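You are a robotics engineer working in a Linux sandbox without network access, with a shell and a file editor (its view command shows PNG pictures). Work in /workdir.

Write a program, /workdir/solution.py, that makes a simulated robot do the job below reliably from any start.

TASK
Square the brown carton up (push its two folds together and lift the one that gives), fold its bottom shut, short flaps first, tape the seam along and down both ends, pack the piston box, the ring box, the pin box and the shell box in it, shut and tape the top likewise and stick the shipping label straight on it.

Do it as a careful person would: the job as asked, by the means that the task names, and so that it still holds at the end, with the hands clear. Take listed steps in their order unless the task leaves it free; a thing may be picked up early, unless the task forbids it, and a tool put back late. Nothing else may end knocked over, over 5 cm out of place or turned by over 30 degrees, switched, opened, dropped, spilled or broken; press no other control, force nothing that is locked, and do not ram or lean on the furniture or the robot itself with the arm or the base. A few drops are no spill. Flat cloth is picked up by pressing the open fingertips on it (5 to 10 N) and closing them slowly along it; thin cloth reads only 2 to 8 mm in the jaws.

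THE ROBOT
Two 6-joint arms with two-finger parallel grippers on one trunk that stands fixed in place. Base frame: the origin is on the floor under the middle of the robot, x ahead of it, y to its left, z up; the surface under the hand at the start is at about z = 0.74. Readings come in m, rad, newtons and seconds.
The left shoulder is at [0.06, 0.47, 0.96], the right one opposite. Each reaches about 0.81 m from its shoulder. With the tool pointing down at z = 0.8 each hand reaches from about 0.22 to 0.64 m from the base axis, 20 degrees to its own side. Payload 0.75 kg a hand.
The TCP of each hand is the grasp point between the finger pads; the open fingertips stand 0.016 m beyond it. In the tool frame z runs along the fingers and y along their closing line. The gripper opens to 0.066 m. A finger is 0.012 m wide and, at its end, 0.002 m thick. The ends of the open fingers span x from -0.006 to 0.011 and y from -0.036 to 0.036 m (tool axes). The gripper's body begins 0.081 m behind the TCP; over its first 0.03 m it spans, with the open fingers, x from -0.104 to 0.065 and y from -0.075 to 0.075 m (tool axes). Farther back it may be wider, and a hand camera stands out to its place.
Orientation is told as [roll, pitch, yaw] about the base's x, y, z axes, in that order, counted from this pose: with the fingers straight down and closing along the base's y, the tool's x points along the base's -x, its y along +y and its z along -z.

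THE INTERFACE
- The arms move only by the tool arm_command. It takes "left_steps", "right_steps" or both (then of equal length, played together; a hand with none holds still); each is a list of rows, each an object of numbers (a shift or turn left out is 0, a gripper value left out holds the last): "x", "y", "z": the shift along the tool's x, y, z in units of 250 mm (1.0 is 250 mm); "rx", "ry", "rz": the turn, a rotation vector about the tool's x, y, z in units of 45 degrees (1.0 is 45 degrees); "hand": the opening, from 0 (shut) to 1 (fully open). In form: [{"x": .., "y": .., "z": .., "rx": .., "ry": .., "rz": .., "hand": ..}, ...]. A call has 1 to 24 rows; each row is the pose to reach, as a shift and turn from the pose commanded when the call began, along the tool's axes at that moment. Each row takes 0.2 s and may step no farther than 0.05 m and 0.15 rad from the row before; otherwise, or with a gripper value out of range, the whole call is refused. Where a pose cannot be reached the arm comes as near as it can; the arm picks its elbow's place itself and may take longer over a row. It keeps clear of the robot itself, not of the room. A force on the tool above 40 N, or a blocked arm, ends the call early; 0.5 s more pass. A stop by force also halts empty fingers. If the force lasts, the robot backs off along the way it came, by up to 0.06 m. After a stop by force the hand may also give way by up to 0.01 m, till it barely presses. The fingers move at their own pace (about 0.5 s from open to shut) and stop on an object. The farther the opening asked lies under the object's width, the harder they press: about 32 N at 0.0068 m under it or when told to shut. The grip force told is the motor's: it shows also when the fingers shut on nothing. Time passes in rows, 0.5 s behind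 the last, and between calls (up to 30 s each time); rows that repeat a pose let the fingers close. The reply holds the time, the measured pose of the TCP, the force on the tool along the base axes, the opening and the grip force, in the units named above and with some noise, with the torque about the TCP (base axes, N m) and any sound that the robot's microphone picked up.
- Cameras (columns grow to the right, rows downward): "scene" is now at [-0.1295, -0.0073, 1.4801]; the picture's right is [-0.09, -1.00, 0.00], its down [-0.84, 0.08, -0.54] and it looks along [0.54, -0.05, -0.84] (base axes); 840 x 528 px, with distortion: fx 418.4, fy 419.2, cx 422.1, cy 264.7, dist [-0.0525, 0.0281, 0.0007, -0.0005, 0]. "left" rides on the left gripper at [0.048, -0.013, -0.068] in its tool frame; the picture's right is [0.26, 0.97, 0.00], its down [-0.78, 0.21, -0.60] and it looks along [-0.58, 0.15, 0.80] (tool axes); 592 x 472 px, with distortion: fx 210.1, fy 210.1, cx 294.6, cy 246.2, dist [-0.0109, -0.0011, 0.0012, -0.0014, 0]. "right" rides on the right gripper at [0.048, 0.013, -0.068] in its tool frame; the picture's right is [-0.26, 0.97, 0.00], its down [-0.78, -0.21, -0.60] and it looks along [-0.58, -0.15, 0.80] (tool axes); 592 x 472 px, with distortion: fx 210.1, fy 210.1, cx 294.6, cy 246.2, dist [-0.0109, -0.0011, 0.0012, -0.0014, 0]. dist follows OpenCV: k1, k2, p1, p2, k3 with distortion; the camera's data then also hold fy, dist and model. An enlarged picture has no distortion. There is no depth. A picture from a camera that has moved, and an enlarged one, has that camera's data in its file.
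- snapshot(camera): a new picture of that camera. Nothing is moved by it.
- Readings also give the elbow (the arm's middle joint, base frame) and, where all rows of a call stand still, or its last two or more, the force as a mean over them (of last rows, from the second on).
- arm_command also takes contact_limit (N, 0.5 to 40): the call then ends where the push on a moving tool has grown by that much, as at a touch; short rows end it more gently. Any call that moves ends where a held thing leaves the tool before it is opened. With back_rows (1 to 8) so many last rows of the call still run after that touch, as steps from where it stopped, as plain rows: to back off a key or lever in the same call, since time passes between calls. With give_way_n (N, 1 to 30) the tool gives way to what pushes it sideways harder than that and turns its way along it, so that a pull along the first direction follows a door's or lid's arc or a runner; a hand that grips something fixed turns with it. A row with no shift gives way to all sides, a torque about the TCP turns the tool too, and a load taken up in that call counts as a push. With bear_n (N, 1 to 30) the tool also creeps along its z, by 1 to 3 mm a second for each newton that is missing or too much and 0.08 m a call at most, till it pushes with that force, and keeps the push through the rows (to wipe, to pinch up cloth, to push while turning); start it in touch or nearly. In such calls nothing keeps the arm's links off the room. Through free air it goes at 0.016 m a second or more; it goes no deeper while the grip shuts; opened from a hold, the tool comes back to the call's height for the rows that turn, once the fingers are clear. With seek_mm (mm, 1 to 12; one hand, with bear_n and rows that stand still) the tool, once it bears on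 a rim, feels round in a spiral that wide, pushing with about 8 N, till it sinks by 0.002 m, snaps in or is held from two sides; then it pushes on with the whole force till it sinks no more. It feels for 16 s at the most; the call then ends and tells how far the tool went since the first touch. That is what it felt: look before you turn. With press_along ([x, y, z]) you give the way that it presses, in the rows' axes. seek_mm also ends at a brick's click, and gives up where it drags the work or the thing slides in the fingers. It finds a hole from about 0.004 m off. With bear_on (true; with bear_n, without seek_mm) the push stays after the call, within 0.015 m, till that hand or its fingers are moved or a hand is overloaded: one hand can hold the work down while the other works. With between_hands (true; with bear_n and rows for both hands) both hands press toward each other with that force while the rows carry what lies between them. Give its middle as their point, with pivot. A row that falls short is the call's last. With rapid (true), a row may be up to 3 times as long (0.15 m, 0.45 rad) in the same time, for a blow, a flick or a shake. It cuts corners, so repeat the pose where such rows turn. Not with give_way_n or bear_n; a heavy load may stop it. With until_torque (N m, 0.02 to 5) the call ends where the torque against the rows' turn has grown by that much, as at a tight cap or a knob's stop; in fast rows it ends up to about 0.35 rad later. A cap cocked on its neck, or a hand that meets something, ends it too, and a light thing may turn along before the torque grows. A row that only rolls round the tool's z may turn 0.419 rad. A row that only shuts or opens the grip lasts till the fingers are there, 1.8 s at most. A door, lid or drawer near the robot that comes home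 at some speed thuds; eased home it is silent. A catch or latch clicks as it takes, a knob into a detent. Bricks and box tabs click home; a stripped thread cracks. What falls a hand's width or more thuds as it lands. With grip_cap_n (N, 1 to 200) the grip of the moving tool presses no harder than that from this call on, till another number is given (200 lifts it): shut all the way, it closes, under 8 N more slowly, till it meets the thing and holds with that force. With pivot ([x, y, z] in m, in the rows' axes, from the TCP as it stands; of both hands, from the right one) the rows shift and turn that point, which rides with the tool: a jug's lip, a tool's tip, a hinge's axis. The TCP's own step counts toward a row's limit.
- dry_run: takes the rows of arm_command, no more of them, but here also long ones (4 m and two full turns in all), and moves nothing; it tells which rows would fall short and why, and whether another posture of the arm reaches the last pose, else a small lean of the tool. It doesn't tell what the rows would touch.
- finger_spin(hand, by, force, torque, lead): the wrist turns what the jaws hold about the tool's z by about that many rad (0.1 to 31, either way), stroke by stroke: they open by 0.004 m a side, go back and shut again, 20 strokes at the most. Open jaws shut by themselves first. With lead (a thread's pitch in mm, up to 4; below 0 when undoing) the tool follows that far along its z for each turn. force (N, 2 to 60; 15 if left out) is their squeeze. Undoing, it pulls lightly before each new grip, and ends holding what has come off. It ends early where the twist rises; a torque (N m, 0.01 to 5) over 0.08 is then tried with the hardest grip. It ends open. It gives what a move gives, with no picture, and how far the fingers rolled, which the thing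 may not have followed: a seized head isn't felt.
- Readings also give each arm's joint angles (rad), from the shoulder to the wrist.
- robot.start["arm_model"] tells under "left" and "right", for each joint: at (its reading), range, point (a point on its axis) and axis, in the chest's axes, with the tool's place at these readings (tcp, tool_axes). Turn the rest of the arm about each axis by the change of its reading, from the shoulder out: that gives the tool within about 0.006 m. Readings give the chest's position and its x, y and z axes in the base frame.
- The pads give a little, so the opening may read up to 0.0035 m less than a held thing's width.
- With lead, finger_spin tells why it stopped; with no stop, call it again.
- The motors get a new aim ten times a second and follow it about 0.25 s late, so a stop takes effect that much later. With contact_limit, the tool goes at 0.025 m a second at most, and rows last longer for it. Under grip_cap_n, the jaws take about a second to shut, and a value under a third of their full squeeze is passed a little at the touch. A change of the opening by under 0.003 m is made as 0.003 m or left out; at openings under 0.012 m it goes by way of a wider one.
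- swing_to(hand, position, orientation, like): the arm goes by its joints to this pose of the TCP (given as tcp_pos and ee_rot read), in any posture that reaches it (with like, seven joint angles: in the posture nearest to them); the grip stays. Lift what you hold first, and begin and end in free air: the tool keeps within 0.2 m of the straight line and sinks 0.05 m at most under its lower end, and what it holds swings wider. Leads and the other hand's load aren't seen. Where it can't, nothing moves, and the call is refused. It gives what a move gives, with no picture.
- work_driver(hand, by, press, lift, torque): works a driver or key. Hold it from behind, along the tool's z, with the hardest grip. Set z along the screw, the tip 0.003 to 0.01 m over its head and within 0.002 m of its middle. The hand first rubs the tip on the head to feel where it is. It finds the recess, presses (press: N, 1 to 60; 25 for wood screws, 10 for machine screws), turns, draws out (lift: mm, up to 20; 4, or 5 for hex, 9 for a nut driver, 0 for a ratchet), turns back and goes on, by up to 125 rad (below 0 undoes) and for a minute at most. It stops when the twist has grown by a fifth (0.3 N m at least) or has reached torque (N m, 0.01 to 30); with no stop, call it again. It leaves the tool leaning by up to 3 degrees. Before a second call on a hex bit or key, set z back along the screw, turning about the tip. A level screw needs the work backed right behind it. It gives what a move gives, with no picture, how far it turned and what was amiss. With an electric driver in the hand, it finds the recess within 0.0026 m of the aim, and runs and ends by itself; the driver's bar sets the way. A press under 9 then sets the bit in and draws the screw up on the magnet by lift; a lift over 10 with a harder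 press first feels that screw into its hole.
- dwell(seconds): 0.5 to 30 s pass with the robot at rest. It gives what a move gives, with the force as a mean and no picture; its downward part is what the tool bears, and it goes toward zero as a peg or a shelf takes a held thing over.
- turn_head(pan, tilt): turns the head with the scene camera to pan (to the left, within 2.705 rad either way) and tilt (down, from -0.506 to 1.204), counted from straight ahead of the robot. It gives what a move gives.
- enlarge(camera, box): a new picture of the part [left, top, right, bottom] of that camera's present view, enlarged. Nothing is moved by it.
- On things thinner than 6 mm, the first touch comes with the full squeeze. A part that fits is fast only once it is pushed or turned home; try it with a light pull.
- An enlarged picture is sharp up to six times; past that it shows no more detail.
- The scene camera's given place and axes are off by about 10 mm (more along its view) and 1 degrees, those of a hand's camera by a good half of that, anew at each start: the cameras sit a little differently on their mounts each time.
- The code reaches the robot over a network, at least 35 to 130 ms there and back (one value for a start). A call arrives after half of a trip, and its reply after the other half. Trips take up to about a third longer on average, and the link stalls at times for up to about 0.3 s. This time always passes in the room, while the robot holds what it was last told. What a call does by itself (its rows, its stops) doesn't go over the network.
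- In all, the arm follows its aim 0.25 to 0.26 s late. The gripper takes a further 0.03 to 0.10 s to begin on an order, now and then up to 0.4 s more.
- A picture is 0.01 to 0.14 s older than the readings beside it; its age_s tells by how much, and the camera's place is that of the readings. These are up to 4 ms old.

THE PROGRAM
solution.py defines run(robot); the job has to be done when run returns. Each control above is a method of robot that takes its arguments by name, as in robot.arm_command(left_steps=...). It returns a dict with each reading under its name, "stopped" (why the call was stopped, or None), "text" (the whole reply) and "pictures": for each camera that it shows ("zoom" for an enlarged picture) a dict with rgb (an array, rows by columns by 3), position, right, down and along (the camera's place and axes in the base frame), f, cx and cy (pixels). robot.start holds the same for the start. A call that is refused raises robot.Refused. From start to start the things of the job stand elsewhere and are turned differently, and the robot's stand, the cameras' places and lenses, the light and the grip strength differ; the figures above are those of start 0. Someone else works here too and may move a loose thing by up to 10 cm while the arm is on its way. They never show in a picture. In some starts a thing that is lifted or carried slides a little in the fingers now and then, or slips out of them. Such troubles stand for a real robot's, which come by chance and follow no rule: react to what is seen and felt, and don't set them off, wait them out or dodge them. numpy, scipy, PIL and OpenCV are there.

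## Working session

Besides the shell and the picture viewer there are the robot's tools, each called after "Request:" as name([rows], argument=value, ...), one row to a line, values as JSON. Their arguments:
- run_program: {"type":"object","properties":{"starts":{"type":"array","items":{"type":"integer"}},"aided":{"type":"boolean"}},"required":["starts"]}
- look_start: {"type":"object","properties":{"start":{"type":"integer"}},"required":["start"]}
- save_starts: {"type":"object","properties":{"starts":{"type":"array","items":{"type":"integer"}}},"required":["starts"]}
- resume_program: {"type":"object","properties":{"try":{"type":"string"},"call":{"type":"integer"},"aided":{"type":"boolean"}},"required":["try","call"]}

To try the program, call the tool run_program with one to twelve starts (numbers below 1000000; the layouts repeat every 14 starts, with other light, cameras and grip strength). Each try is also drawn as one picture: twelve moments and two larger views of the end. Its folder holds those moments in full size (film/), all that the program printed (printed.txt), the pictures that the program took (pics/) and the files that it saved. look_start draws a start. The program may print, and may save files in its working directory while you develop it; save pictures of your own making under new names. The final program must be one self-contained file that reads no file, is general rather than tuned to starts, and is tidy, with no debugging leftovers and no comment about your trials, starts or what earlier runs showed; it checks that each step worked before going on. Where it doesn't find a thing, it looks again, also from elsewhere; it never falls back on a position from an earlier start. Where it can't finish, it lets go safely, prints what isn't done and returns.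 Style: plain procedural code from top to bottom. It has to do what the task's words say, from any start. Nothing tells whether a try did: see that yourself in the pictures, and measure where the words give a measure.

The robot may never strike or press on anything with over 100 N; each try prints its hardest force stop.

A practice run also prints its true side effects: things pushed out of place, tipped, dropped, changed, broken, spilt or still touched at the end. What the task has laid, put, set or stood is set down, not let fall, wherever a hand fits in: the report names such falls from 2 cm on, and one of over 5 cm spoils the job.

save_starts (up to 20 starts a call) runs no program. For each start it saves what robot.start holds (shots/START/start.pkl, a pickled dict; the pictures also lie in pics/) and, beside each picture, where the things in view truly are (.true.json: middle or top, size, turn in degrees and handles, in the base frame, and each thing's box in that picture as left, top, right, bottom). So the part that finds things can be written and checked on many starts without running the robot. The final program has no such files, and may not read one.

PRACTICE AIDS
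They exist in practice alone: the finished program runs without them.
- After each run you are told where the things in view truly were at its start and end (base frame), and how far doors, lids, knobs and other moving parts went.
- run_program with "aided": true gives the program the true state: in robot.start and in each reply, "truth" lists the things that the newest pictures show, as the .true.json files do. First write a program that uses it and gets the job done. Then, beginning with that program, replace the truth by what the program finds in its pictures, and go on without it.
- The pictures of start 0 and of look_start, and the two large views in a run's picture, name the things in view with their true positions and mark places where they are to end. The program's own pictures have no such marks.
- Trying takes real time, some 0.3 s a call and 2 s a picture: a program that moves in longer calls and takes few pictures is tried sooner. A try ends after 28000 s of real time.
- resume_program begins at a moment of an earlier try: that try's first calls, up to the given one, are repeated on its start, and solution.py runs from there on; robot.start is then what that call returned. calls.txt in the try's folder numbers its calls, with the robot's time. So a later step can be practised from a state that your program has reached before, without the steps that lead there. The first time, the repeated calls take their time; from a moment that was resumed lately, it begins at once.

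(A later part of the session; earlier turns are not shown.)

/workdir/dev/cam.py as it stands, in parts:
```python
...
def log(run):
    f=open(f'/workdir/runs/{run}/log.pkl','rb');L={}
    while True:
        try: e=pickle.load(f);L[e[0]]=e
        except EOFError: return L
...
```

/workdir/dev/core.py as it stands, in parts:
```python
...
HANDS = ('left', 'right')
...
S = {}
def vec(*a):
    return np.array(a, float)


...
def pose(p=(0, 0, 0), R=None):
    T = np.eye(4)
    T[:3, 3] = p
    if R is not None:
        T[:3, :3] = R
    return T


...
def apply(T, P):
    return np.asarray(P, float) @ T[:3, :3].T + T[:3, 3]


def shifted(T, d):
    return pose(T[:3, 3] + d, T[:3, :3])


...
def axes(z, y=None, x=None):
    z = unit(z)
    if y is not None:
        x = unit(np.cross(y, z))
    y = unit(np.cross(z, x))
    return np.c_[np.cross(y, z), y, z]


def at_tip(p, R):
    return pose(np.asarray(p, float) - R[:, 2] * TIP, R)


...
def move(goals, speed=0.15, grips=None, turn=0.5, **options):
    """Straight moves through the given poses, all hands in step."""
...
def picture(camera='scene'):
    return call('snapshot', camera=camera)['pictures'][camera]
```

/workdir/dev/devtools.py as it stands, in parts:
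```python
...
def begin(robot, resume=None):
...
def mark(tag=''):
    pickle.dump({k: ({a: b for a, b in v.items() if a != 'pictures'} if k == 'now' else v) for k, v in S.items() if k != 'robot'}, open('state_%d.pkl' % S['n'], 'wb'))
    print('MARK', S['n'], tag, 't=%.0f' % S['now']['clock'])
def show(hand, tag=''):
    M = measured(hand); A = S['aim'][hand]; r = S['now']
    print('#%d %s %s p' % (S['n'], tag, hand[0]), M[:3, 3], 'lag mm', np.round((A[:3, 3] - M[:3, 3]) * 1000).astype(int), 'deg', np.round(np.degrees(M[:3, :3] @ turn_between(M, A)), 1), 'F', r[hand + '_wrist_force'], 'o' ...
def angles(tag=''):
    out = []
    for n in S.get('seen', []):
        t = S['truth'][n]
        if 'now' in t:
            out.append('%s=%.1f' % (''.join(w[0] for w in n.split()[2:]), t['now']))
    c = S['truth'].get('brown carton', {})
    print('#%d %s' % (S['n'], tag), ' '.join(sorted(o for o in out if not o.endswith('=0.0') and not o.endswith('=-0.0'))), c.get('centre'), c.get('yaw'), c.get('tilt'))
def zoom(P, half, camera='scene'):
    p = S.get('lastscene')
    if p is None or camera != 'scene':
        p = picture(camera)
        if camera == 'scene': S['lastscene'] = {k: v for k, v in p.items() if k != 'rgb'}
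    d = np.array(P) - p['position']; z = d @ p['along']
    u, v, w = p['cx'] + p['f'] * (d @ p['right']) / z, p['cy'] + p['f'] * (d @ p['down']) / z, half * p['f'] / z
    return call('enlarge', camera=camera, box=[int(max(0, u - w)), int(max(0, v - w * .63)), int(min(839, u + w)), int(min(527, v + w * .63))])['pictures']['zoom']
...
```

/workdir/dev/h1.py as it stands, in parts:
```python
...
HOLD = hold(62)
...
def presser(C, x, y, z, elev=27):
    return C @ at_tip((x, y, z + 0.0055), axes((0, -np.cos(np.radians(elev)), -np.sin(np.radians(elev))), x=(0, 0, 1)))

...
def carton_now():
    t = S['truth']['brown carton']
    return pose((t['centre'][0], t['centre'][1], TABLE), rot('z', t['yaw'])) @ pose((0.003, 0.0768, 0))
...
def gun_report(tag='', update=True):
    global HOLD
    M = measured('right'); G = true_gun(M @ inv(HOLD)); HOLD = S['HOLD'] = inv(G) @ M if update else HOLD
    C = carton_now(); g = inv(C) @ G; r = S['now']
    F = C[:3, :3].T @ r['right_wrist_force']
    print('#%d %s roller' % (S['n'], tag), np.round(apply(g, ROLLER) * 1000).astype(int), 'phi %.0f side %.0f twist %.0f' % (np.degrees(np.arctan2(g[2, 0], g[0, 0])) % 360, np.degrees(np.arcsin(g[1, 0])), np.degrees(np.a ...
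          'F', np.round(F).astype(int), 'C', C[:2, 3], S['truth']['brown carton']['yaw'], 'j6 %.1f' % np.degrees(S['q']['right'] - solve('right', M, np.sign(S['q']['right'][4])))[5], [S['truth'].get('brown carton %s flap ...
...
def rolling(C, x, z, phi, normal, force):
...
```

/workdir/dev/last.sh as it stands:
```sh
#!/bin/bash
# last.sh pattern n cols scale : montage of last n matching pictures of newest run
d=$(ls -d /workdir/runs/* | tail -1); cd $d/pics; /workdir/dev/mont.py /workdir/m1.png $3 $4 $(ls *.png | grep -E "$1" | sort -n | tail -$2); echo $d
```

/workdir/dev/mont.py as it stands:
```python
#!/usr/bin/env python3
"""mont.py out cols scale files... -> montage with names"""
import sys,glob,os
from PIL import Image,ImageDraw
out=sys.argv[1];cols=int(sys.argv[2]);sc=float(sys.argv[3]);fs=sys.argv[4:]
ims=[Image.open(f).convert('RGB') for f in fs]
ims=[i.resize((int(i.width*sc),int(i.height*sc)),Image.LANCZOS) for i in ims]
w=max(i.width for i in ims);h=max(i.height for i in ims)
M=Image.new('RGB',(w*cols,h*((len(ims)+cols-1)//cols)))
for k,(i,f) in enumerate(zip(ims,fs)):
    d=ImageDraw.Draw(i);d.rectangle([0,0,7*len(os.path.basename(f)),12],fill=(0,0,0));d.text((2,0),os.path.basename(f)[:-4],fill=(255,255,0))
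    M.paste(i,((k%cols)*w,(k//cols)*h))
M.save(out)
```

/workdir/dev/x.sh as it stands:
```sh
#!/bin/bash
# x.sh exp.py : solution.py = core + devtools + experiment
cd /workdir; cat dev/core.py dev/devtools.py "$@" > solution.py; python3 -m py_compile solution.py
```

Request:
resume_program(try="019_start6", call=137, aided=true)

```text
start 6: the program crashed; ended at 229 s after 32 calls; force stops 0; side effects: pk carton back bottom is still touched; pk gun is still touched; picture: runs/027_start6/film.png
truly, at the start (base frame, m): brown carton middle [0.415, 0.035, 0.742], turned -90.0 degrees; piston box middle [0.56, 0.275, 0.766], turned -33.0 degrees; brown carton inside top [0.37, 0.035, 0.818], turned -90.0 degrees; ring box middle [0.335, 0.339, 0.75], turned -177.0 degrees; pin box middle [0.611, 0.187, 0.752], turned -18.0 degrees; shell box middle [0.448, 0.37, 0.754], turned -120.0 degrees; shipping label middle [0.615, -0.31, 0.815], turned -90.0 degrees; brown carton back bottom flap middle [0.326, -0.115, 0.751], turned to 0.0 degrees (shut 90.0, open 0.0); brown carton back wall middle [0.415, -0.115, 0.751], turned to 178.0 degrees (shut 90.0, open 0.0); brown carton front bottom flap middle [0.326, 0.035, 0.742], turned to 0.0 degrees (shut 90.0, open 0.0); brown carton left bottom flap middle [0.33, 0.065, 0.748], turned to 0.0 degrees (shut 90.0, open 0.0); brown carton left wall middle [0.415, 0.065, 0.748], turned to 2.0 degrees (shut 90.0, open 0.0); brown carton back top flap middle [0.504, -0.115, 0.751], turned to 0.0 degrees (shut 90.0, open 0.0); brown carton front top flap middle [0.504, 0.035, 0.742], turned to 0.0 degrees (shut 90.0, open 0.0); brown carton left top flap middle [0.5, 0.065, 0.748], turned to 0.0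 degrees (shut 90.0, open 0.0); label feeder middle [0.641, -0.31, 0.777], turned -90.0 degrees
truly, at the end (base frame, m): brown carton middle [0.302, -0.078, 0.866], turned -44.0 degrees; piston box middle [0.56, 0.275, 0.766], turned -33.0 degrees; brown carton inside top [0.356, -0.022, 0.911], turned -44.0 degrees; ring box middle [0.335, 0.339, 0.75], turned -177.0 degrees; pin box middle [0.611, 0.187, 0.752], turned -18.0 degrees; shell box middle [0.448, 0.37, 0.754], turned -120.0 degrees; shipping label middle [0.615, -0.31, 0.815], turned -90.0 degrees; brown carton back bottom flap middle [0.387, 0.001, 0.917], turned to 90.2 degrees (shut 90.0, open 0.0); brown carton back wall middle [0.414, 0.028, 0.866], turned to 92.5 degrees (shut 90.0, open 0.0); brown carton left bottom flap middle [0.308, 0.022, 0.908], turned to 97.4 degrees (shut 90.0, open 0.0); red tape gun middle [0.273, 0.064, 1.078], turned -42.0 degrees; brown carton front bottom flap middle [0.329, -0.05, 0.917], turned to 90.5 degrees (shut 90.0, open 0.0); brown carton right bottom flap middle [0.409, -0.072, 0.911], turned to 94.0 degrees (shut 90.0, open 0.0); brown carton left wall middle [0.282, 0.05, 0.866], turned to 87.5 degrees (shut 90.0, open 0.0); brown carton right wall middle [0.435, -0.099, 0.866], turned to 87.5 degrees (shut 90.0, open 0.0); brown carton left top flap middle [0.282, 0.05, 0.781], turned to -0.0 degrees (shut 90.0, open 0.0)
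truly, parts that move: brown carton back bottom flap turns from 90 (shut) to 0 (open) degrees: 0 at the start, 0 to 90.2 on the way, 90.2 at the end; brown carton back wall turns from 90 (shut) to 0 (open) degrees: 178 at the start, 92.5 to 178 on the way, 92.5 at the end; brown carton front bottom flap turns from 90 (shut) to 0 (open) degrees: 0 at the start, 0 to 90.5 on the way, 90.5 at the end; brown carton left bottom flap turns from 90 (shut) to 0 (open) degrees: 0 at the start, 0 to 97.5 on the way, 97.4 at the end; brown carton left wall turns from 90 (shut) to 0 (open) degrees: 2 at the start, 2 to 87.5 on the way, 87.5 at the end; brown carton back top flap turns from 90 (shut) to 0 (open) degrees: 0 at the start, -0.6 to 0.8 on the way, 0.8 at the end; brown carton front top flap turns from 90 (shut) to 0 (open) degrees: 0 at the start, 0 to 4 on the way, 1 at the end; brown carton left top flap turns from 90 (shut) to 0 (open) degrees: 0 at the start, 0 to 0 on the way, -0 at the end
 [ 0.358 -0.025] -44.0 j6 1.8 [90.5, 90.0]
  #157 heard: rip
#157 108 200 210 0 5N roller [106   0 192] phi 212 side 0 twist -2 F [ 0  1 -7] C [ 0.358 -0.025] -44.0 j6 -0.1 [90.5, 90.1]
#158 97 179 240 90 2N roller [ 90   6 190] phi 240 side 2 twist -1 F [3 6 1] C [ 0.358 -0.025] -44.0 j6 -1.0 [90.5, 90.1]
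#159 97 179 265 90 7N roller [ 88   7 190] phi 264 side 2 twist -1 F [0 0 0] C [ 0.358 -0.025] -44.0 j6 -1.3 [90.5, 90.2]
  #160 heard: rip
#160 80 179 270 90 7N roller [ 80   7 190] phi 270 side 2 twist -2 F [ 1  0 -1] C [ 0.358 -0.025] -44.0 j6 -0.8 [90.5, 90.2]
  #161 heard: rip
#161 60 179 270 90 7N roller [ 58   6 190] phi 270 side 2 twist -2 F [ 1 -4 -2] C [ 0.358 -0.025] -44.0 j6 -0.9 [90.5, 90.2]
MARK 162  t=214
#163 left back roller [ 58   6 190] phi 270 side 2 twist -2 F [ 0 -3 -4] C [ 0.358 -0.025] -44.0 j6 -0.3 [90.5, 90.2]
  #164 heard: rip
#164 20 179 275 90 7N roller [ 23  10 190] phi 275 side 2 twist -3 F [ 2 -4  4] C [ 0.358 -0.025] -44.0 j6 0.1 [90.5, 90.2]
  #165 heard: rip
#165 -20 179 275 90 7N roller [-15   9 190] phi 275 side 2 twist 1 F [ 4 -5  2] C [ 0.358 -0.025] -44.0 j6 0.1 [90.5, 90.2]
  #166 heard: rip
#166 -60 179 275 90 7N roller [-54  13 190] phi 276 side 3 twist -4 F [ 4 -5  2] C [ 0.358 -0.025] -44.0 j6 -0.2 [90.5, 90.2]
  #167 heard: rip
#167 -95 179 275 90 7N roller [-90  12 190] phi 275 side 2 twist -2 F [ 5 -5  2] C [ 0.358 -0.025] -44.0 j6 0.0 [90.5, 90.2]
MARK 168  t=225
  #169 heard: rip
#169 -100 179 300 90 3N roller [-95  10 191] phi 300 side 1 twist -2 F [ 8 -6 -4] C [ 0.358 -0.025] -44.0 j6 0.7 [90.5, 90.2]
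Traceback (most recent call last):
  File "solution.py", line 427, in run
    go(-0.1, H + 0.002, 300, 90, 3); go(-X - 0.012, H + 0.002, 320, 135, 0); go(-X - 0.003, H - 0.006, 320, 180, 0)
                                     ~~^^^^^^^^^^^^^^^^^^^^^^^^^^^^^^^^^^^^
  File "solution.py", line 418, in go
    move({'right': rolling(C, x, z, phi, normal, force)}, speed); gun_report('%d %d %d %d %dN' % (x * 1000, z * 1000, phi, normal, force), False)
                   ~~~~~~~^^^^^^^^^^^^^^^^^^^^^^^^^^^^^
  File "solution.py", line 397, in rolling
    return pressing('right', T, F, roller)
  File "solution.py", line 152, in pressing
    raise RuntimeError('out of reach')
RuntimeError: out of reach
```

```bash
cd /workdir && head -22 runs/027_start6/printed.txt; dev/last.sh zoom 2 2 1
```

```text
#139  l p [ 0.343 -0.011  0.923] lag mm [ -3   5 -34] deg [ 3.5  0.6 -0.3] F [1.1, 0.2, 11.7] o 0.0 19.9 
#146  roller [ 453 -110  225] phi 300 side 38 twist 30 F [-4 -4 -8] C [ 0.358 -0.025] -44.0 j6 0.3 [90.5, 90.0]
#149  roller [183  -2 203] phi 249 side -1 twist -4 F [-3 -7 -6] C [ 0.358 -0.025] -44.0 j6 -0.5 [90.5, 90.0]
[[ 0.738  0.054  0.673 -0.02 ]
 [ 0.052 -0.998  0.023 -0.002]
 [ 0.673  0.018 -0.74  -0.019]
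 [ 0.     0.     0.     1.   ]]
#150  roller [146  -2 123] phi 210 side 1 twist -1 F [-5 -5 -3] C [ 0.358 -0.025] -44.0 j6 0.2 [90.5, 90.0]
#151  roller [129  -1 114] phi 210 side 1 twist -1 F [ 5  7 -7] C [ 0.358 -0.025] -44.0 j6 0.4 [90.5, 90.0]
MARK 151  t=198
#152 108 117 210 0 5N roller [121  -1 119] phi 210 side 1 twist -1 F [14  4 -6] C [ 0.358 -0.025] -44.0 j6 1.1 [90.5, 90.0]
#153 108 136 210 0 5N roller [122   0 123] phi 214 side 1 twist -2 F [ 7 -2 -9] C [ 0.358 -0.025] -44.0 j6 1.8 [90.5, 90.0]
  #154 heard: rip
#154 108 157 210 0 5N roller [121   4 143] phi 214 side 2 twist -2 F [ 7  0 -8] C [ 0.358 -0.025] -44.0 j6 1.6 [90.5, 90.0]
  #155 heard: rip
#155 108 177 210 0 5N roller [121   3 160] phi 214 side 2 twist -2 F [ 5  1 -8] C [ 0.358 -0.025] -44.0 j6 1.8 [90.5, 90.0]
#156 108 189 210 0 5N roller [121   3 172] phi 214 side 2 twist -2 F [ 5 -1 -8] C [ 0.358 -0.025] -44.0 j6 1.8 [90.5, 90.0]
  #157 heard: rip
#157 108 200 210 0 5N roller [106   0 192] phi 212 side 0 twist -2 F [ 0  1 -7] C [ 0.358 -0.025] -44.0 j6 -0.1 [90.5, 90.1]
#158 97 179 240 90 2N roller [ 90   6 190] phi 240 side 2 twist -1 F [3 6 1] C [ 0.358 -0.025] -44.0 j6 -1.0 [90.5, 90.1]
#159 97 179 265 90 7N roller [ 88   7 190] phi 264 side 2 twist -1 F [0 0 0] C [ 0.358 -0.025] -44.0 j6 -1.3 [90.5, 90.2]
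  #160 heard: rip
/workdir/runs/027_start6
```

View /workdir/m1.png

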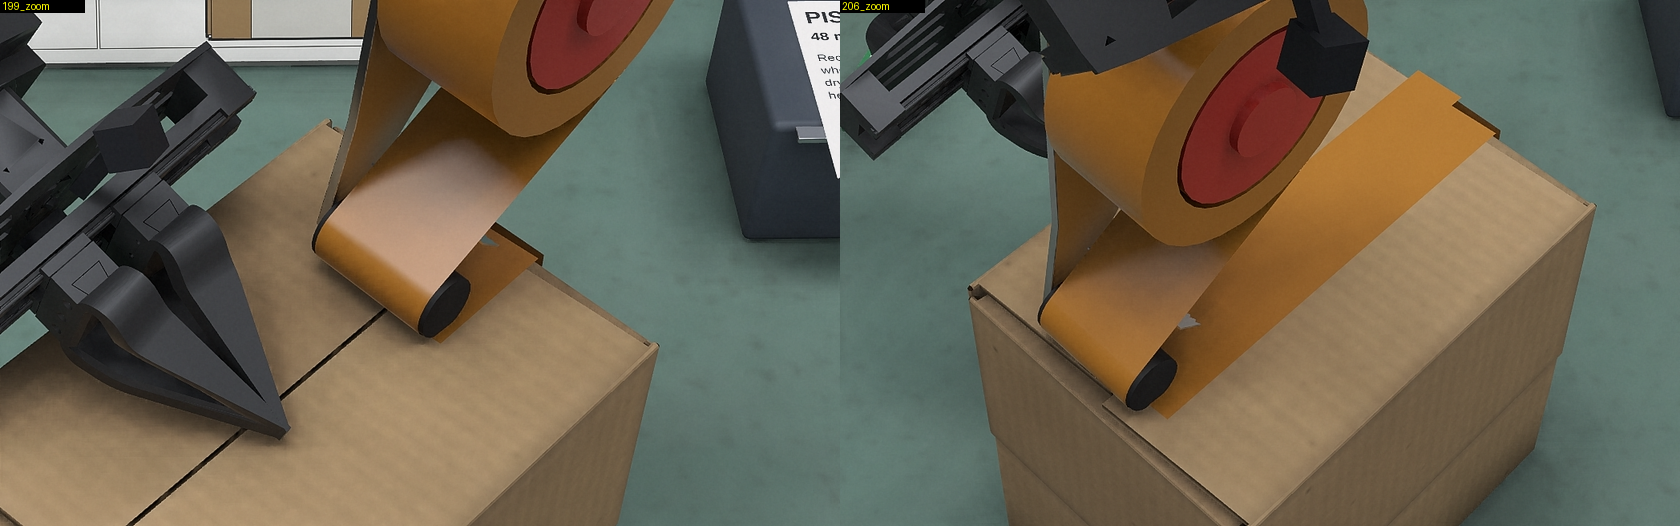

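```bash
cd /workdir
cat > dev/e1.py <<'E'
def run(robot):
    global HOLD
    begin(robot, ('027_start6', 168)); HOLD = S['HOLD']
    picture(); H = 0.177; X = 0.1085
    move({h: shifted(S['aim'][h], (-0.01, -0.075, 0)) for h in HANDS}, 0.04); C = carton_now(); gun_report('', False)
    def go(x, z, phi, normal, force, speed=0.04):
        move({'right': rolling(C, x, z, phi, normal, force)}, speed); gun_report('%d %d %d %d %dN' % (x * 1000, z * 1000, phi, normal, force), False)
    go(-0.1, H + 0.002, 290, 90, 6); go(-0.1, H + 0.002, 315, 90, 2); go(-X - 0.012, H + 0.002, 325, 135, 0); go(-X - 0.003, H - 0.006, 325, 180, 0); mark()
    for z in (0.006, 0.02, 0.04, 0.06, 0.075): go(-X, H - z, 325, 180, 5.5)
    zoom((0.3, -0.03, 0.9), 0.17); mark()
    for phi in (315, 305, 295, 285, 275):
        go(-X - 0.004 - (325 - phi) * 0.0003, H - 0.065, phi, 180, 0)
    zoom((0.3, -0.03, 0.9), 0.17)
    go(-X - 0.03, H - 0.03, 275, 180, 0); go(-X - 0.03, H + 0.04, 275, 180, 0); go(0.1, H + 0.1, 275, 180, 0, 0.1)
    move({'left': presser(C, -0.02, 0.05, H + 0.06)}); gun_report('', False)
    zoom((0.3, -0.03, 0.9), 0.17); mark()
E
dev/x.sh dev/h1.py dev/e1.py
```

```text
(no output)
```

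Request:
resume_program(try="027_start6", call=168, aided=true)

```text
start 6: the program crashed; ended at 232 s after 3 calls; force stops 0; side effects: pk carton back bottom is still touched; pk carton front bottom is still touched; pk gun is still touched; picture: runs/028_start6/film.png
truly, at the start (base frame, m): brown carton middle [0.415, 0.035, 0.742], turned -90.0 degrees; piston box middle [0.56, 0.275, 0.766], turned -33.0 degrees; brown carton inside top [0.37, 0.035, 0.818], turned -90.0 degrees; ring box middle [0.335, 0.339, 0.75], turned -177.0 degrees; pin box middle [0.611, 0.187, 0.752], turned -18.0 degrees; shell box middle [0.448, 0.37, 0.754], turned -120.0 degrees; shipping label middle [0.615, -0.31, 0.815], turned -90.0 degrees; brown carton back bottom flap middle [0.326, -0.115, 0.751], turned to 0.0 degrees (shut 90.0, open 0.0); brown carton back wall middle [0.415, -0.115, 0.751], turned to 178.0 degrees (shut 90.0, open 0.0); brown carton front bottom flap middle [0.326, 0.035, 0.742], turned to 0.0 degrees (shut 90.0, open 0.0); brown carton left bottom flap middle [0.33, 0.065, 0.748], turned to 0.0 degrees (shut 90.0, open 0.0); brown carton left wall middle [0.415, 0.065, 0.748], turned to 2.0 degrees (shut 90.0, open 0.0); brown carton back top flap middle [0.504, -0.115, 0.751], turned to 0.0 degrees (shut 90.0, open 0.0); brown carton front top flap middle [0.504, 0.035, 0.742], turned to 0.0 degrees (shut 90.0, open 0.0); brown carton left top flap middle [0.5, 0.065, 0.748], turned to 0.0 degrees (shut 90.0, open 0.0); label feeder middle [0.641, -0.31, 0.777], turned -90.0 degrees
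truly, at the end (base frame, m): brown carton middle [0.301, -0.08, 0.866], turned -44.0 degrees; piston box middle [0.56, 0.275, 0.766], turned -33.0 degrees; brown carton inside top [0.354, -0.025, 0.911], turned -44.0 degrees; ring box middle [0.335, 0.339, 0.75], turned -177.0 degrees; pin box middle [0.611, 0.187, 0.752], turned -18.0 degrees; shell box middle [0.448, 0.37, 0.754], turned -120.0 degrees; shipping label middle [0.615, -0.31, 0.815], turned -90.0 degrees; brown carton back bottom flap middle [0.386, -0.002, 0.917], turned to 90.3 degrees (shut 90.0, open 0.0); brown carton right bottom flap middle [0.407, -0.074, 0.91], turned to 94.0 degrees (shut 90.0, open 0.0); brown carton front bottom flap middle [0.327, -0.053, 0.917], turned to 90.5 degrees (shut 90.0, open 0.0); brown carton back wall middle [0.412, 0.025, 0.866], turned to 92.6 degrees (shut 90.0, open 0.0); red tape gun middle [0.289, 0.034, 1.081], turned -51.0 degrees; brown carton left bottom flap middle [0.306, 0.02, 0.908], turned to 97.4 degrees (shut 90.0, open 0.0); brown carton right wall middle [0.433, -0.102, 0.866], turned to 87.4 degrees (shut 90.0, open 0.0); brown carton left wall middle [0.28, 0.047, 0.866], turned to 87.4 degrees (shut 90.0, open 0.0); brown carton front top flap middle [0.302, -0.079, 0.778], turned to 3.3 degrees (shut 90.0, open 0.0)
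truly, parts that move: brown carton back bottom flap turns from 90 (shut) to 0 (open) degrees: 0 at the start, 0 to 90.3 on the way, 90.3 at the end; brown carton back wall turns from 90 (shut) to 0 (open) degrees: 178 at the start, 92.5 to 178 on the way, 92.6 at the end; brown carton front bottom flap turns from 90 (shut) to 0 (open) degrees: 0 at the start, 0 to 90.5 on the way, 90.5 at the end; brown carton left bottom flap turns from 90 (shut) to 0 (open) degrees: 0 at the start, 0 to 97.5 on the way, 97.4 at the end; brown carton left wall turns from 90 (shut) to 0 (open) degrees: 2 at the start, 2 to 87.5 on the way, 87.4 at the end; brown carton back top flap turns from 90 (shut) to 0 (open) degrees: 0 at the start, -0.6 to 0.8 on the way, 0.8 at the end; brown carton front top flap turns from 90 (shut) to 0 (open) degrees: 0 at the start, 0 to 4 on the way, 3.3 at the end; brown carton left top flap turns from 90 (shut) to 0 (open) degrees: 0 at the start, 0 to 0 on the way, -0 at the end
#170  roller [-54 -45 192] phi 274 side 3 twist -4 F [-3  5  7] C [ 0.357 -0.027] -44.0 j6 -1.2 [90.5, 90.2]
#171 -100 179 290 90 6N roller [-85  -9 191] phi 292 side -3 twist -1 F [ 6 -7  0] C [ 0.357 -0.027] -44.0 j6 0.8 [90.5, 90.3]
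Traceback (most recent call last):
  File "solution.py", line 405, in run
    go(-0.1, H + 0.002, 290, 90, 6); go(-0.1, H + 0.002, 315, 90, 2); go(-X - 0.012, H + 0.002, 325, 135, 0); go(-X - 0.003, H - 0.006, 325, 180, 0); mark()
                                     ~~^^^^^^^^^^^^^^^^^^^^^^^^^^^^^
  File "solution.py", line 404, in go
    move({'right': rolling(C, x, z, phi, normal, force)}, speed); gun_report('%d %d %d %d %dN' % (x * 1000, z * 1000, phi, normal, force), False)
                   ~~~~~~~^^^^^^^^^^^^^^^^^^^^^^^^^^^^^
  File "solution.py", line 397, in rolling
    return pressing('right', T, F, roller)
  File "solution.py", line 152, in pressing
    raise RuntimeError('out of reach')
RuntimeError: out of reach
```

```bash
cd /workdir && cat > dev/e1.py <<'E'
def run(robot):
    global HOLD
    begin(robot, ('027_start6', 168)); HOLD = S['HOLD']
    picture(); H = 0.177; X = 0.1085; C = carton_now()
    def go(x, z, phi, normal, force, speed=0.04):
        move({'right': rolling(C, x, z, phi, normal, force)}, speed); gun_report('%d %d %d %d %dN' % (x * 1000, z * 1000, phi, normal, force), False)
    go(-0.1, H + 0.006, 280, 90, 0)
    R = C[:3, :3] @ axes((0.5, -1, -0.7), x=(0, 0, 1)); d = vec(0.0, -0.07, 0)
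    P = [at_tip(apply(C, p), R) for p in ((-0.05, 0.1, H + 0.03), (-0.05, 0.1, H - 0.06), (-0.05, 0.078, H - 0.06))]
    move({'left': [presser(C, -0.02, 0.05, H + 0.03)] + P})
    d = C[:3, :3] @ vec(0.0, -0.045, 0)
    move({h: shifted(S['aim'][h], d) for h in HANDS}, 0.04); C = carton_now(); gun_report('', False)
    move({'left': [shifted(S['aim']['left'], (0.02, 0.02, 0)), shifted(S['aim']['left'], (0.02, 0.02, 0.09)), presser(C, -0.02, 0.05, H + 0.03)]})
    move({'left': presser(C, -0.02, 0.05, H - 0.035)}, 0.05); C = carton_now()
    go(-0.1, H + 0.002, 290, 90, 6); go(-0.1, H + 0.002, 305, 90, 2); go(-X - 0.012, H + 0.002, 315, 135, 0); go(-X - 0.003, H - 0.006, 320, 180, 0); mark()
    for z in (0.006, 0.02, 0.04, 0.06, 0.075): go(-X, H - z, 322, 180, 5.5)
    zoom((0.3, -0.03, 0.9), 0.17); mark()
    for phi in (315, 305, 295, 285, 275):
        go(-X - 0.004 - (325 - phi) * 0.0003, H - 0.065, phi, 180, 0)
    zoom((0.3, -0.03, 0.9), 0.17)
    go(-X - 0.03, H - 0.03, 275, 180, 0); go(-X - 0.03, H + 0.04, 275, 180, 0); go(0.1, H + 0.1, 275, 180, 0, 0.1)
    move({'left': presser(C, -0.02, 0.05, H + 0.06)}); gun_report('', False)
    zoom((0.3, -0.03, 0.9), 0.17); mark()
E
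dev/x.sh dev/h1.py dev/e1.py
```

```text
(no output)
```

Request:
resume_program(try="027_start6", call=168, aided=true)

```text
start 6: the program ran to its end; ended at 265 s after 27 calls; force stops 0; side effects: pk gun is still touched; picture: runs/029_start6/film.png
truly, at the start (base frame, m): brown carton middle [0.415, 0.035, 0.742], turned -90.0 degrees; piston box middle [0.56, 0.275, 0.766], turned -33.0 degrees; brown carton inside top [0.37, 0.035, 0.818], turned -90.0 degrees; ring box middle [0.335, 0.339, 0.75], turned -177.0 degrees; pin box middle [0.611, 0.187, 0.752], turned -18.0 degrees; shell box middle [0.448, 0.37, 0.754], turned -120.0 degrees; shipping label middle [0.615, -0.31, 0.815], turned -90.0 degrees; brown carton back bottom flap middle [0.326, -0.115, 0.751], turned to 0.0 degrees (shut 90.0, open 0.0); brown carton back wall middle [0.415, -0.115, 0.751], turned to 178.0 degrees (shut 90.0, open 0.0); brown carton front bottom flap middle [0.326, 0.035, 0.742], turned to 0.0 degrees (shut 90.0, open 0.0); brown carton left bottom flap middle [0.33, 0.065, 0.748], turned to 0.0 degrees (shut 90.0, open 0.0); brown carton left wall middle [0.415, 0.065, 0.748], turned to 2.0 degrees (shut 90.0, open 0.0); brown carton back top flap middle [0.504, -0.115, 0.751], turned to 0.0 degrees (shut 90.0, open 0.0); brown carton front top flap middle [0.504, 0.035, 0.742], turned to 0.0 degrees (shut 90.0, open 0.0); brown carton left top flap middle [0.5, 0.065, 0.748], turned to 0.0 degrees (shut 90.0, open 0.0); label feeder middle [0.641, -0.31, 0.777], turned -90.0 degrees
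truly, at the end (base frame, m): brown carton middle [0.301, -0.131, 0.866], turned -35.0 degrees; piston box middle [0.56, 0.275, 0.766], turned -33.0 degrees; brown carton inside top [0.345, -0.068, 0.911], turned -35.0 degrees; ring box middle [0.335, 0.339, 0.75], turned -177.0 degrees; pin box middle [0.611, 0.187, 0.752], turned -18.0 degrees; shell box middle [0.448, 0.37, 0.754], turned -120.0 degrees; shipping label middle [0.615, -0.31, 0.815], turned -90.0 degrees; red tape gun middle [0.433, -0.138, 1.159], turned -30.0 degrees; brown carton back bottom flap middle [0.372, -0.04, 0.917], turned to 90.3 degrees (shut 90.0, open 0.0); brown carton left bottom flap middle [0.29, -0.032, 0.908], turned to 97.4 degrees (shut 90.0, open 0.0); brown carton front bottom flap middle [0.323, -0.1, 0.917], turned to 90.4 degrees (shut 90.0, open 0.0); brown carton back wall middle [0.394, -0.008, 0.866], turned to 92.5 degrees (shut 90.0, open 0.0); brown carton right bottom flap middle [0.405, -0.107, 0.911], turned to 93.8 degrees (shut 90.0, open 0.0); brown carton left wall middle [0.259, -0.009, 0.866], turned to 87.5 degrees (shut 90.0, open 0.0); brown carton right wall middle [0.435, -0.13, 0.866], turned to 87.5 degrees (shut 90.0, open 0.0); brown carton back top flap middle [0.394, -0.008, 0.778], turned to -0.3 degrees (shut 90.0, open 0.0)
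truly, parts that move: brown carton back bottom flap turns from 90 (shut) to 0 (open) degrees: 0 at the start, 0 to 90.3 on the way, 90.3 at the end; brown carton back wall turns from 90 (shut) to 0 (open) degrees: 178 at the start, 92.5 to 178 on the way, 92.5 at the end; brown carton front bottom flap turns from 90 (shut) to 0 (open) degrees: 0 at the start, 0 to 90.5 on the way, 90.4 at the end; brown carton left bottom flap turns from 90 (shut) to 0 (open) degrees: 0 at the start, 0 to 97.4 on the way, 97.4 at the end; brown carton left wall turns from 90 (shut) to 0 (open) degrees: 2 at the start, 2 to 87.5 on the way, 87.5 at the end; brown carton back top flap turns from 90 (shut) to 0 (open) degrees: 0 at the start, -0.3 to 0.8 on the way, -0.3 at the end; brown carton front top flap turns from 90 (shut) to 0 (open) degrees: 0 at the start, 0 to 0 on the way, 0 at the end; brown carton left top flap turns from 90 (shut) to 0 (open) degrees: 0 at the start, 0 to 0 on the way, -0 at the end
  191] phi 280 side 1 twist -8 F [-3  7 -1] C [ 0.334 -0.058] -38.0 j6 0.0 [90.5, 90.2]
#175 -100 179 290 90 6N roller [-90   5 191] phi 291 side 2 twist -1 F [ 2 -2  4] C [ 0.334 -0.058] -38.0 j6 0.5 [90.5, 90.2]
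  #176 heard: rip
#176 -100 179 305 90 2N roller [-90   5 190] phi 305 side 2 twist -1 F [ 5 -6 -5] C [ 0.334 -0.058] -38.0 j6 0.6 [90.5, 90.2]
#177 -120 179 315 135 0N roller [-121    4  185] phi 315 side 1 twist -1 F [ 7 -5 -7] C [ 0.334 -0.058] -38.0 j6 -0.5 [90.5, 90.2]
#178 -111 170 320 180 0N roller [-120    4  169] phi 319 side 1 twist -3 F [-3  1 -2] C [ 0.334 -0.058] -38.0 j6 -0.7 [90.5, 90.2]
MARK 178  t=243
#179 -108 170 322 180 5N roller [-121   11  172] phi 323 side -1 twist -3 F [ 3 -7 -7] C [ 0.348 -0.07 ] -35.0 j6 -2.0 [90.5, 90.2]
#180 -108 157 322 180 5N roller [-120   13  162] phi 324 side -1 twist -3 F [-5  1 -2] C [ 0.348 -0.07 ] -35.0 j6 -1.1 [90.5, 90.2]
#181 -108 136 322 180 5N roller [-120   13  141] phi 324 side -1 twist -3 F [-5  0 -1] C [ 0.348 -0.07 ] -35.0 j6 -1.4 [90.5, 90.2]
#182 -108 117 322 180 5N roller [-120   14  122] phi 324 side -1 twist -3 F [-5  0 -2] C [ 0.348 -0.07 ] -35.0 j6 -1.0 [90.5, 90.2]
#183 -108 102 322 180 5N roller [-120   14  107] phi 324 side -1 twist -3 F [-4  2 -1] C [ 0.348 -0.07 ] -35.0 j6 -1.2 [90.5, 90.3]
MARK 184  t=249
  #185 heard: snap
#185 -115 111 315 180 0N roller [-150   17  100] phi 310 side 0 twist -4 F [-7  7 -4] C [ 0.348 -0.07 ] -35.0 j6 -0.3 [90.5, 90.3]
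#186 -118 111 305 180 0N roller [-158   18  102] phi 300 side 1 twist -5 F [-6  6 -2] C [ 0.348 -0.07 ] -35.0 j6 0.1 [90.5, 90.3]
#187 -121 111 295 180 0N roller [-160   18  104] phi 290 side 1 twist -5 F [-5  6 -4] C [ 0.348 -0.07 ] -35.0 j6 -0.3 [90.5, 90.3]
#188 -124 111 285 180 0N roller [-174   18  115] phi 279 side 2 twist -5 F [-7  5  1] C [ 0.348 -0.07 ] -35.0 j6 -0.5 [90.5, 90.3]
#189 -127 111 275 180 0N roller [-184   19  128] phi 268 side 2 twist -7 F [-7  5  5] C [ 0.348 -0.07 ] -35.0 j6 -1.0 [90.5, 90.3]
#191 -138 147 275 180 0N roller [-166   12  151] phi 274 side 1 twist -4 F [ 3 -5 -7] C [ 0.348 -0.07 ] -35.0 j6 0.0 [90.5, 90.3]
#192 -138 217 275 180 0N roller [-169   12  213] phi 274 side 0 twist -6 F [ 4 -6 -8] C [ 0.348 -0.07 ] -35.0 j6 0.0 [90.5, 90.3]
#193 100 277 275 180 0N roller [ 65  -5 275] phi 273 side 0 twist -3 F [ -1  -6 -10] C [ 0.348 -0.07 ] -35.0 j6 -0.2 [90.4, 90.3]
#194  roller [ 66  -5 275] phi 273 side 0 twist -2 F [-1 -6 -9] C [ 0.348 -0.07 ] -35.0 j6 -0.2 [90.4, 90.3]
MARK 195  t=265
```

```bash
cd /workdir && dev/last.sh zoom 3 3 0.75
```

```text
/workdir/runs/029_start6
```

View /workdir/m1.png

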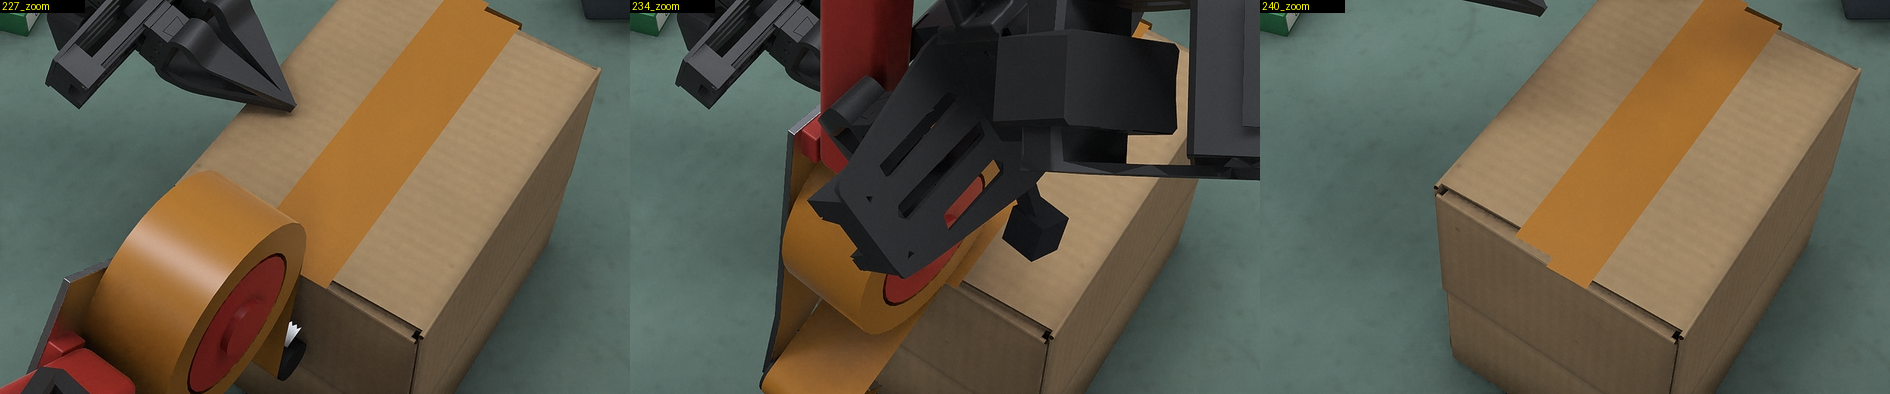

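```bash
cd /workdir && python3 - <<'E'
import sys; sys.path.insert(0,'dev')
from cam import *
for n,e in log('029_start6').items():
    r=e[3]
    if 'clock' in r and 173<n<184: print(n,r['left_tcp_pos'],np.round(e[4]['left'][:3,3],3),r['left_wrist_force'],r['right_wrist_force'])
E
cat > dev/e1.py <<'E'
def run(robot):
    global HOLD
    begin(robot, ('029_start6', 178)); HOLD = S['HOLD']
    picture(); H = 0.177; X = 0.1085; C = carton_now()
    def go(x, z, phi, normal, force, speed=0.04):
        move({'right': rolling(C, x, z, phi, normal, force)}, speed); gun_report('%d %d %d %d %dN' % (x * 1000, z * 1000, phi, normal, force), False)
    move({'left': presser(C, -0.02, 0.048, H - 0.06)}, 0.05); show('left'); angles()
    C = C @ pose((0, -0.004, 0))
    for f in (2, 3, 4, 5, 6): go(-X, H - 0.01, 325, 180, f)
    for z in (0.02, 0.03, 0.04, 0.05, 0.06, 0.07): go(-X, H - z, 325, 180, 6)
    show('left'); angles(); mark()
    go(-X - 0.01, H - 0.07, 325, 180, 0)
    for d in (0.02, 0.035, 0.05, 0.065, 0.08, 0.095): go(-X - d, H - 0.05, 310, 180, 0)
    go(-X - 0.05, H + 0.04, 290, 180, 0, 0.1); go(0.1, H + 0.1, 275, 180, 0, 0.1)
    move({'left': presser(C, -0.02, 0.05, H + 0.06)}); gun_report('', False)
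    zoom((0.3, -0.03, 0.9), 0.17); mark()
E
dev/x.sh dev/h1.py dev/e1.py
```

```text
174 [0.3608, 0.0006, 0.9242] [0.357 0.005 0.895] [2.2, -0.8, 8.9] [1.4, 7.0, -2.5]
175 [0.3608, 0.0004, 0.9241] [0.357 0.005 0.895] [2.2, -0.2, 10.5] [0.5, -3.1, 4.5]
176 [0.3606, 0.0001, 0.924] [0.357 0.005 0.895] [2.0, -1.3, 11.3] [0.1, -7.2, -5.2]
177 [0.3604, -0.0002, 0.9237] [0.357 0.005 0.895] [1.2, -0.9, 11.2] [2.1, -8.5, -6.8]
178 [0.3604, -0.0003, 0.9237] [0.357 0.005 0.895] [1.5, 0.4, 11.6] [-1.6, 2.7, -2.3]
179 [0.3604, -0.0004, 0.9237] [0.357 0.005 0.895] [2.0, -0.4, 8.8] [-1.6, -7.4, -6.6]
180 [0.3603, -0.0004, 0.9236] [0.357 0.005 0.895] [0.8, 0.1, 11.7] [-3.6, 3.8, -2.3]
181 [0.3603, -0.0004, 0.9236] [0.357 0.005 0.895] [0.7, -0.3, 12.0] [-4.3, 3.1, -1.2]
182 [0.3603, -0.0004, 0.9236] [0.357 0.005 0.895] [1.3, -0.1, 12.9] [-3.6, 3.0, -2.1]
183 [0.3603, -0.0004, 0.9236] [0.357 0.005 0.895] [0.0, 0.0, 11.9] [-2.5, 3.7, -1.0]
```

Request:
resume_program(try="029_start6", call=178, aided=true)

```text
start 6: the program ran to its end; ended at 272 s after 24 calls; force stops 0; side effects: pk gun is still touched; picture: runs/030_start6/film.png
truly, at the start (base frame, m): brown carton middle [0.415, 0.035, 0.742], turned -90.0 degrees; piston box middle [0.56, 0.275, 0.766], turned -33.0 degrees; brown carton inside top [0.37, 0.035, 0.818], turned -90.0 degrees; ring box middle [0.335, 0.339, 0.75], turned -177.0 degrees; pin box middle [0.611, 0.187, 0.752], turned -18.0 degrees; shell box middle [0.448, 0.37, 0.754], turned -120.0 degrees; shipping label middle [0.615, -0.31, 0.815], turned -90.0 degrees; brown carton back bottom flap middle [0.326, -0.115, 0.751], turned to 0.0 degrees (shut 90.0, open 0.0); brown carton back wall middle [0.415, -0.115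, 0.751], turned to 178.0 degrees (shut 90.0, open 0.0); brown carton front bottom flap middle [0.326, 0.035, 0.742], turned to 0.0 degrees (shut 90.0, open 0.0); brown carton left bottom flap middle [0.33, 0.065, 0.748], turned to 0.0 degrees (shut 90.0, open 0.0); brown carton left wall middle [0.415, 0.065, 0.748], turned to 2.0 degrees (shut 90.0, open 0.0); brown carton back top flap middle [0.504, -0.115, 0.751], turned to 0.0 degrees (shut 90.0, open 0.0); brown carton front top flap middle [0.504, 0.035, 0.742], turned to 0.0 degrees (shut 90.0, open 0.0); brown carton left top flap middle [0.5, 0.065, 0.748], turned to 0.0 degrees (shut 90.0, open 0.0); label feeder middle [0.641, -0.31, 0.777], turned -90.0 degrees
truly, at the end (base frame, m): brown carton middle [0.332, -0.157, 0.866], turned -32.0 degrees; piston box middle [0.56, 0.275, 0.766], turned -33.0 degrees; brown carton inside top [0.373, -0.092, 0.911], turned -32.0 degrees; ring box middle [0.335, 0.339, 0.75], turned -177.0 degrees; pin box middle [0.611, 0.187, 0.752], turned -18.0 degrees; shell box middle [0.448, 0.37, 0.754], turned -120.0 degrees; shipping label middle [0.615, -0.31, 0.815], turned -90.0 degrees; red tape gun middle [0.429, -0.142, 1.179], turned 10.0 degrees; brown carton back bottom flap middle [0.398, -0.063, 0.917], turned to 90.3 degrees (shut 90.0, open 0.0); brown carton left bottom flap middle [0.316, -0.059, 0.908], turned to 97.4 degrees (shut 90.0, open 0.0); brown carton front bottom flap middle [0.352, -0.125, 0.917], turned to 90.4 degrees (shut 90.0, open 0.0); brown carton back wall middle [0.418, -0.03, 0.866], turned to 92.5 degrees (shut 90.0, open 0.0); brown carton left wall middle [0.285, -0.037, 0.866], turned to 87.5 degrees (shut 90.0, open 0.0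); brown carton right bottom flap middle [0.435, -0.129, 0.911], turned to 93.8 degrees (shut 90.0, open 0.0); brown carton right wall middle [0.466, -0.15, 0.866], turned to 87.5 degrees (shut 90.0, open 0.0); brown carton left top flap middle [0.285, -0.037, 0.782], turned to -0.0 degrees (shut 90.0, open 0.0)
truly, parts that move: brown carton back bottom flap turns from 90 (shut) to 0 (open) degrees: 0 at the start, 0 to 90.3 on the way, 90.3 at the end; brown carton back wall turns from 90 (shut) to 0 (open) degrees: 178 at the start, 92.5 to 178 on the way, 92.5 at the end; brown carton front bottom flap turns from 90 (shut) to 0 (open) degrees: 0 at the start, 0 to 90.5 on the way, 90.4 at the end; brown carton left bottom flap turns from 90 (shut) to 0 (open) degrees: 0 at the start, 0 to 97.4 on the way, 97.4 at the end; brown carton left wall turns from 90 (shut) to 0 (open) degrees: 2 at the start, 2 to 87.5 on the way, 87.5 at the end; brown carton back top flap turns from 90 (shut) to 0 (open) degrees: 0 at the start, -3 to 0.8 on the way, -1.1 at the end; brown carton front top flap turns from 90 (shut) to 0 (open) degrees: 0 at the start, 0 to 0 on the way, 0 at the end; brown carton left top flap turns from 90 (shut) to 0 (open) degrees: 0 at the start, 0 to 0 on the way, -0 at the end
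  #186 heard: rip
#186 -108 157 325 180 6N roller [-119    5  155] phi 324 side -1 twist -7 F [-10   1  -1] C [ 0.334 -0.063] -37.0 j6 -1.9 [90.5, 90.3]
#187 -108 147 325 180 6N roller [-120    6  144] phi 323 side -1 twist -8 F [-9  1 -2] C [ 0.334 -0.063] -37.0 j6 -2.1 [90.5, 90.3]
  #188 heard: rip
#188 -108 136 325 180 6N roller [-119    5  133] phi 323 side -1 twist -8 F [-8  1 -2] C [ 0.334 -0.063] -37.0 j6 -2.3 [90.5, 90.3]
#189 -108 127 325 180 6N roller [-120    4  123] phi 323 side -1 twist -8 F [-10   1   0] C [ 0.334 -0.063] -37.0 j6 -2.4 [90.5, 90.3]
#190 -108 117 325 180 6N roller [-119    4  114] phi 324 side -1 twist -8 F [-9  0 -1] C [ 0.334 -0.063] -37.0 j6 -2.4 [90.5, 90.3]
#191 -108 106 325 180 6N roller [-120    4  104] phi 323 side -1 twist -8 F [-9  2 -1] C [ 0.335 -0.063] -37.0 j6 -2.4 [90.5, 90.3]
#191  l p [ 0.361 -0.008  0.923] lag mm [ -5  11 -54] deg [ 5.5  1.1 -1. ] F [-2.8, 2.6, 24.5] o 0.0 20.1 
#191  bbf=90.3 btf=-2.7 bw=92.5 fbf=90.5 lbf=97.4 lw=87.5 rbf=93.9 rw=87.5 [0.286, -0.123, 0.866] -37.0 90
MARK 191  t=255
#192 -118 106 325 180 0N roller [-147    4   86] phi 317 side -1 twist -8 F [ 1  0 -7] C [ 0.335 -0.063] -37.0 j6 0.1 [90.4, 90.3]
#193 -128 127 310 180 0N roller [-161    9  111] phi 303 side -0 twist -8 F [-7  6 -4] C [ 0.335 -0.064] -37.0 j6 0.1 [90.4, 90.3]
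#194 -143 127 310 180 0N roller [-177    6  111] phi 302 side -0 twist -8 F [ 7 -6 -6] C [ 0.335 -0.064] -37.0 j6 -0.7 [90.4, 90.3]
#195 -158 127 310 180 0N roller [-190    6  112] phi 302 side -1 twist -8 F [ 7 -6 -6] C [ 0.335 -0.064] -37.0 j6 -0.4 [90.4, 90.3]
  #196 heard: snap
#196 -173 127 310 180 0N roller [-207    7  111] phi 302 side -0 twist -8 F [ 8 -6 -7] C [ 0.335 -0.064] -37.0 j6 -0.3 [90.4, 90.3]
#197 -188 127 310 180 0N roller [-220    6  110] phi 302 side -1 twist -8 F [ 8 -6 -7] C [ 0.335 -0.064] -37.0 j6 -0.8 [90.4, 90.3]
#198 -203 127 310 180 0N roller [-235    6  111] phi 302 side -1 twist -8 F [10 -8 -6] C [ 0.335 -0.064] -37.0 j6 -0.8 [90.4, 90.3]
  #199 arm_command STOPPED: row 5 (right hand): the arm was blocked; the commanded pose is now the measured
#199 -158 217 290 180 0N roller [-175    3   89] phi 312 side -3 twist 2 F [ 6 -4 -6] C [ 0.335 -0.064] -37.0 j6 -0.1 [90.4, 90.3]
#200 100 277 275 180 0N roller [ 33   4 294] phi 275 side 4 twist -7 F [ -1  -5 -10] C [ 0.375 -0.093] -32.0 j6 0.4 [90.4, 90.3]
#201  roller [ 34   5 294] phi 275 side 4 twist -7 F [ -1  -4 -10] C [ 0.375 -0.093] -32.0 j6 0.4 [90.4, 90.3]
MARK 202  t=272
```

```bash
cd /workdir && head -9 runs/030_start6/printed.txt; dev/last.sh zoom 1 1 1
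```

```text
#180  l p [ 0.359 -0.005  0.923] lag mm [ -3   8 -54] deg [ 5.1  0.6 -0.6] F [-7.7, 9.3, 25.2] o 0.0 20.0 
#180  bbf=90.2 btf=-2.5 bw=92.6 fbf=90.5 lbf=97.4 lw=87.4 rbf=93.9 rw=87.4 [0.282, -0.119, 0.866] -38.0 90
#181 -108 166 325 180 2N roller [-119    6  165] phi 323 side 2 twist -2 F [ 4 -5 -5] C [ 0.332 -0.061] -38.0 j6 -1.9 [90.5, 90.2]
  #182 heard: rip
#182 -108 166 325 180 3N roller [-120    5  164] phi 323 side 2 twist -2 F [ 3 -6 -5] C [ 0.333 -0.062] -38.0 j6 -1.8 [90.5, 90.3]
#183 -108 166 325 180 4N roller [-120    4  162] phi 322 side 2 twist -3 F [ 2 -5 -4] C [ 0.333 -0.062] -38.0 j6 -2.2 [90.5, 90.3]
#184 -108 166 325 180 5N roller [-118    5  163] phi 323 side -0 twist -5 F [ 1 -5 -5] C [ 0.333 -0.062] -37.0 j6 -2.7 [90.5, 90.3]
#185 -108 166 325 180 6N roller [-120    5  160] phi 322 side -1 twist -7 F [-3 -3 -5] C [ 0.333 -0.062] -37.0 j6 -3.2 [90.5, 90.3]
  #186 heard: rip
/workdir/runs/030_start6
```

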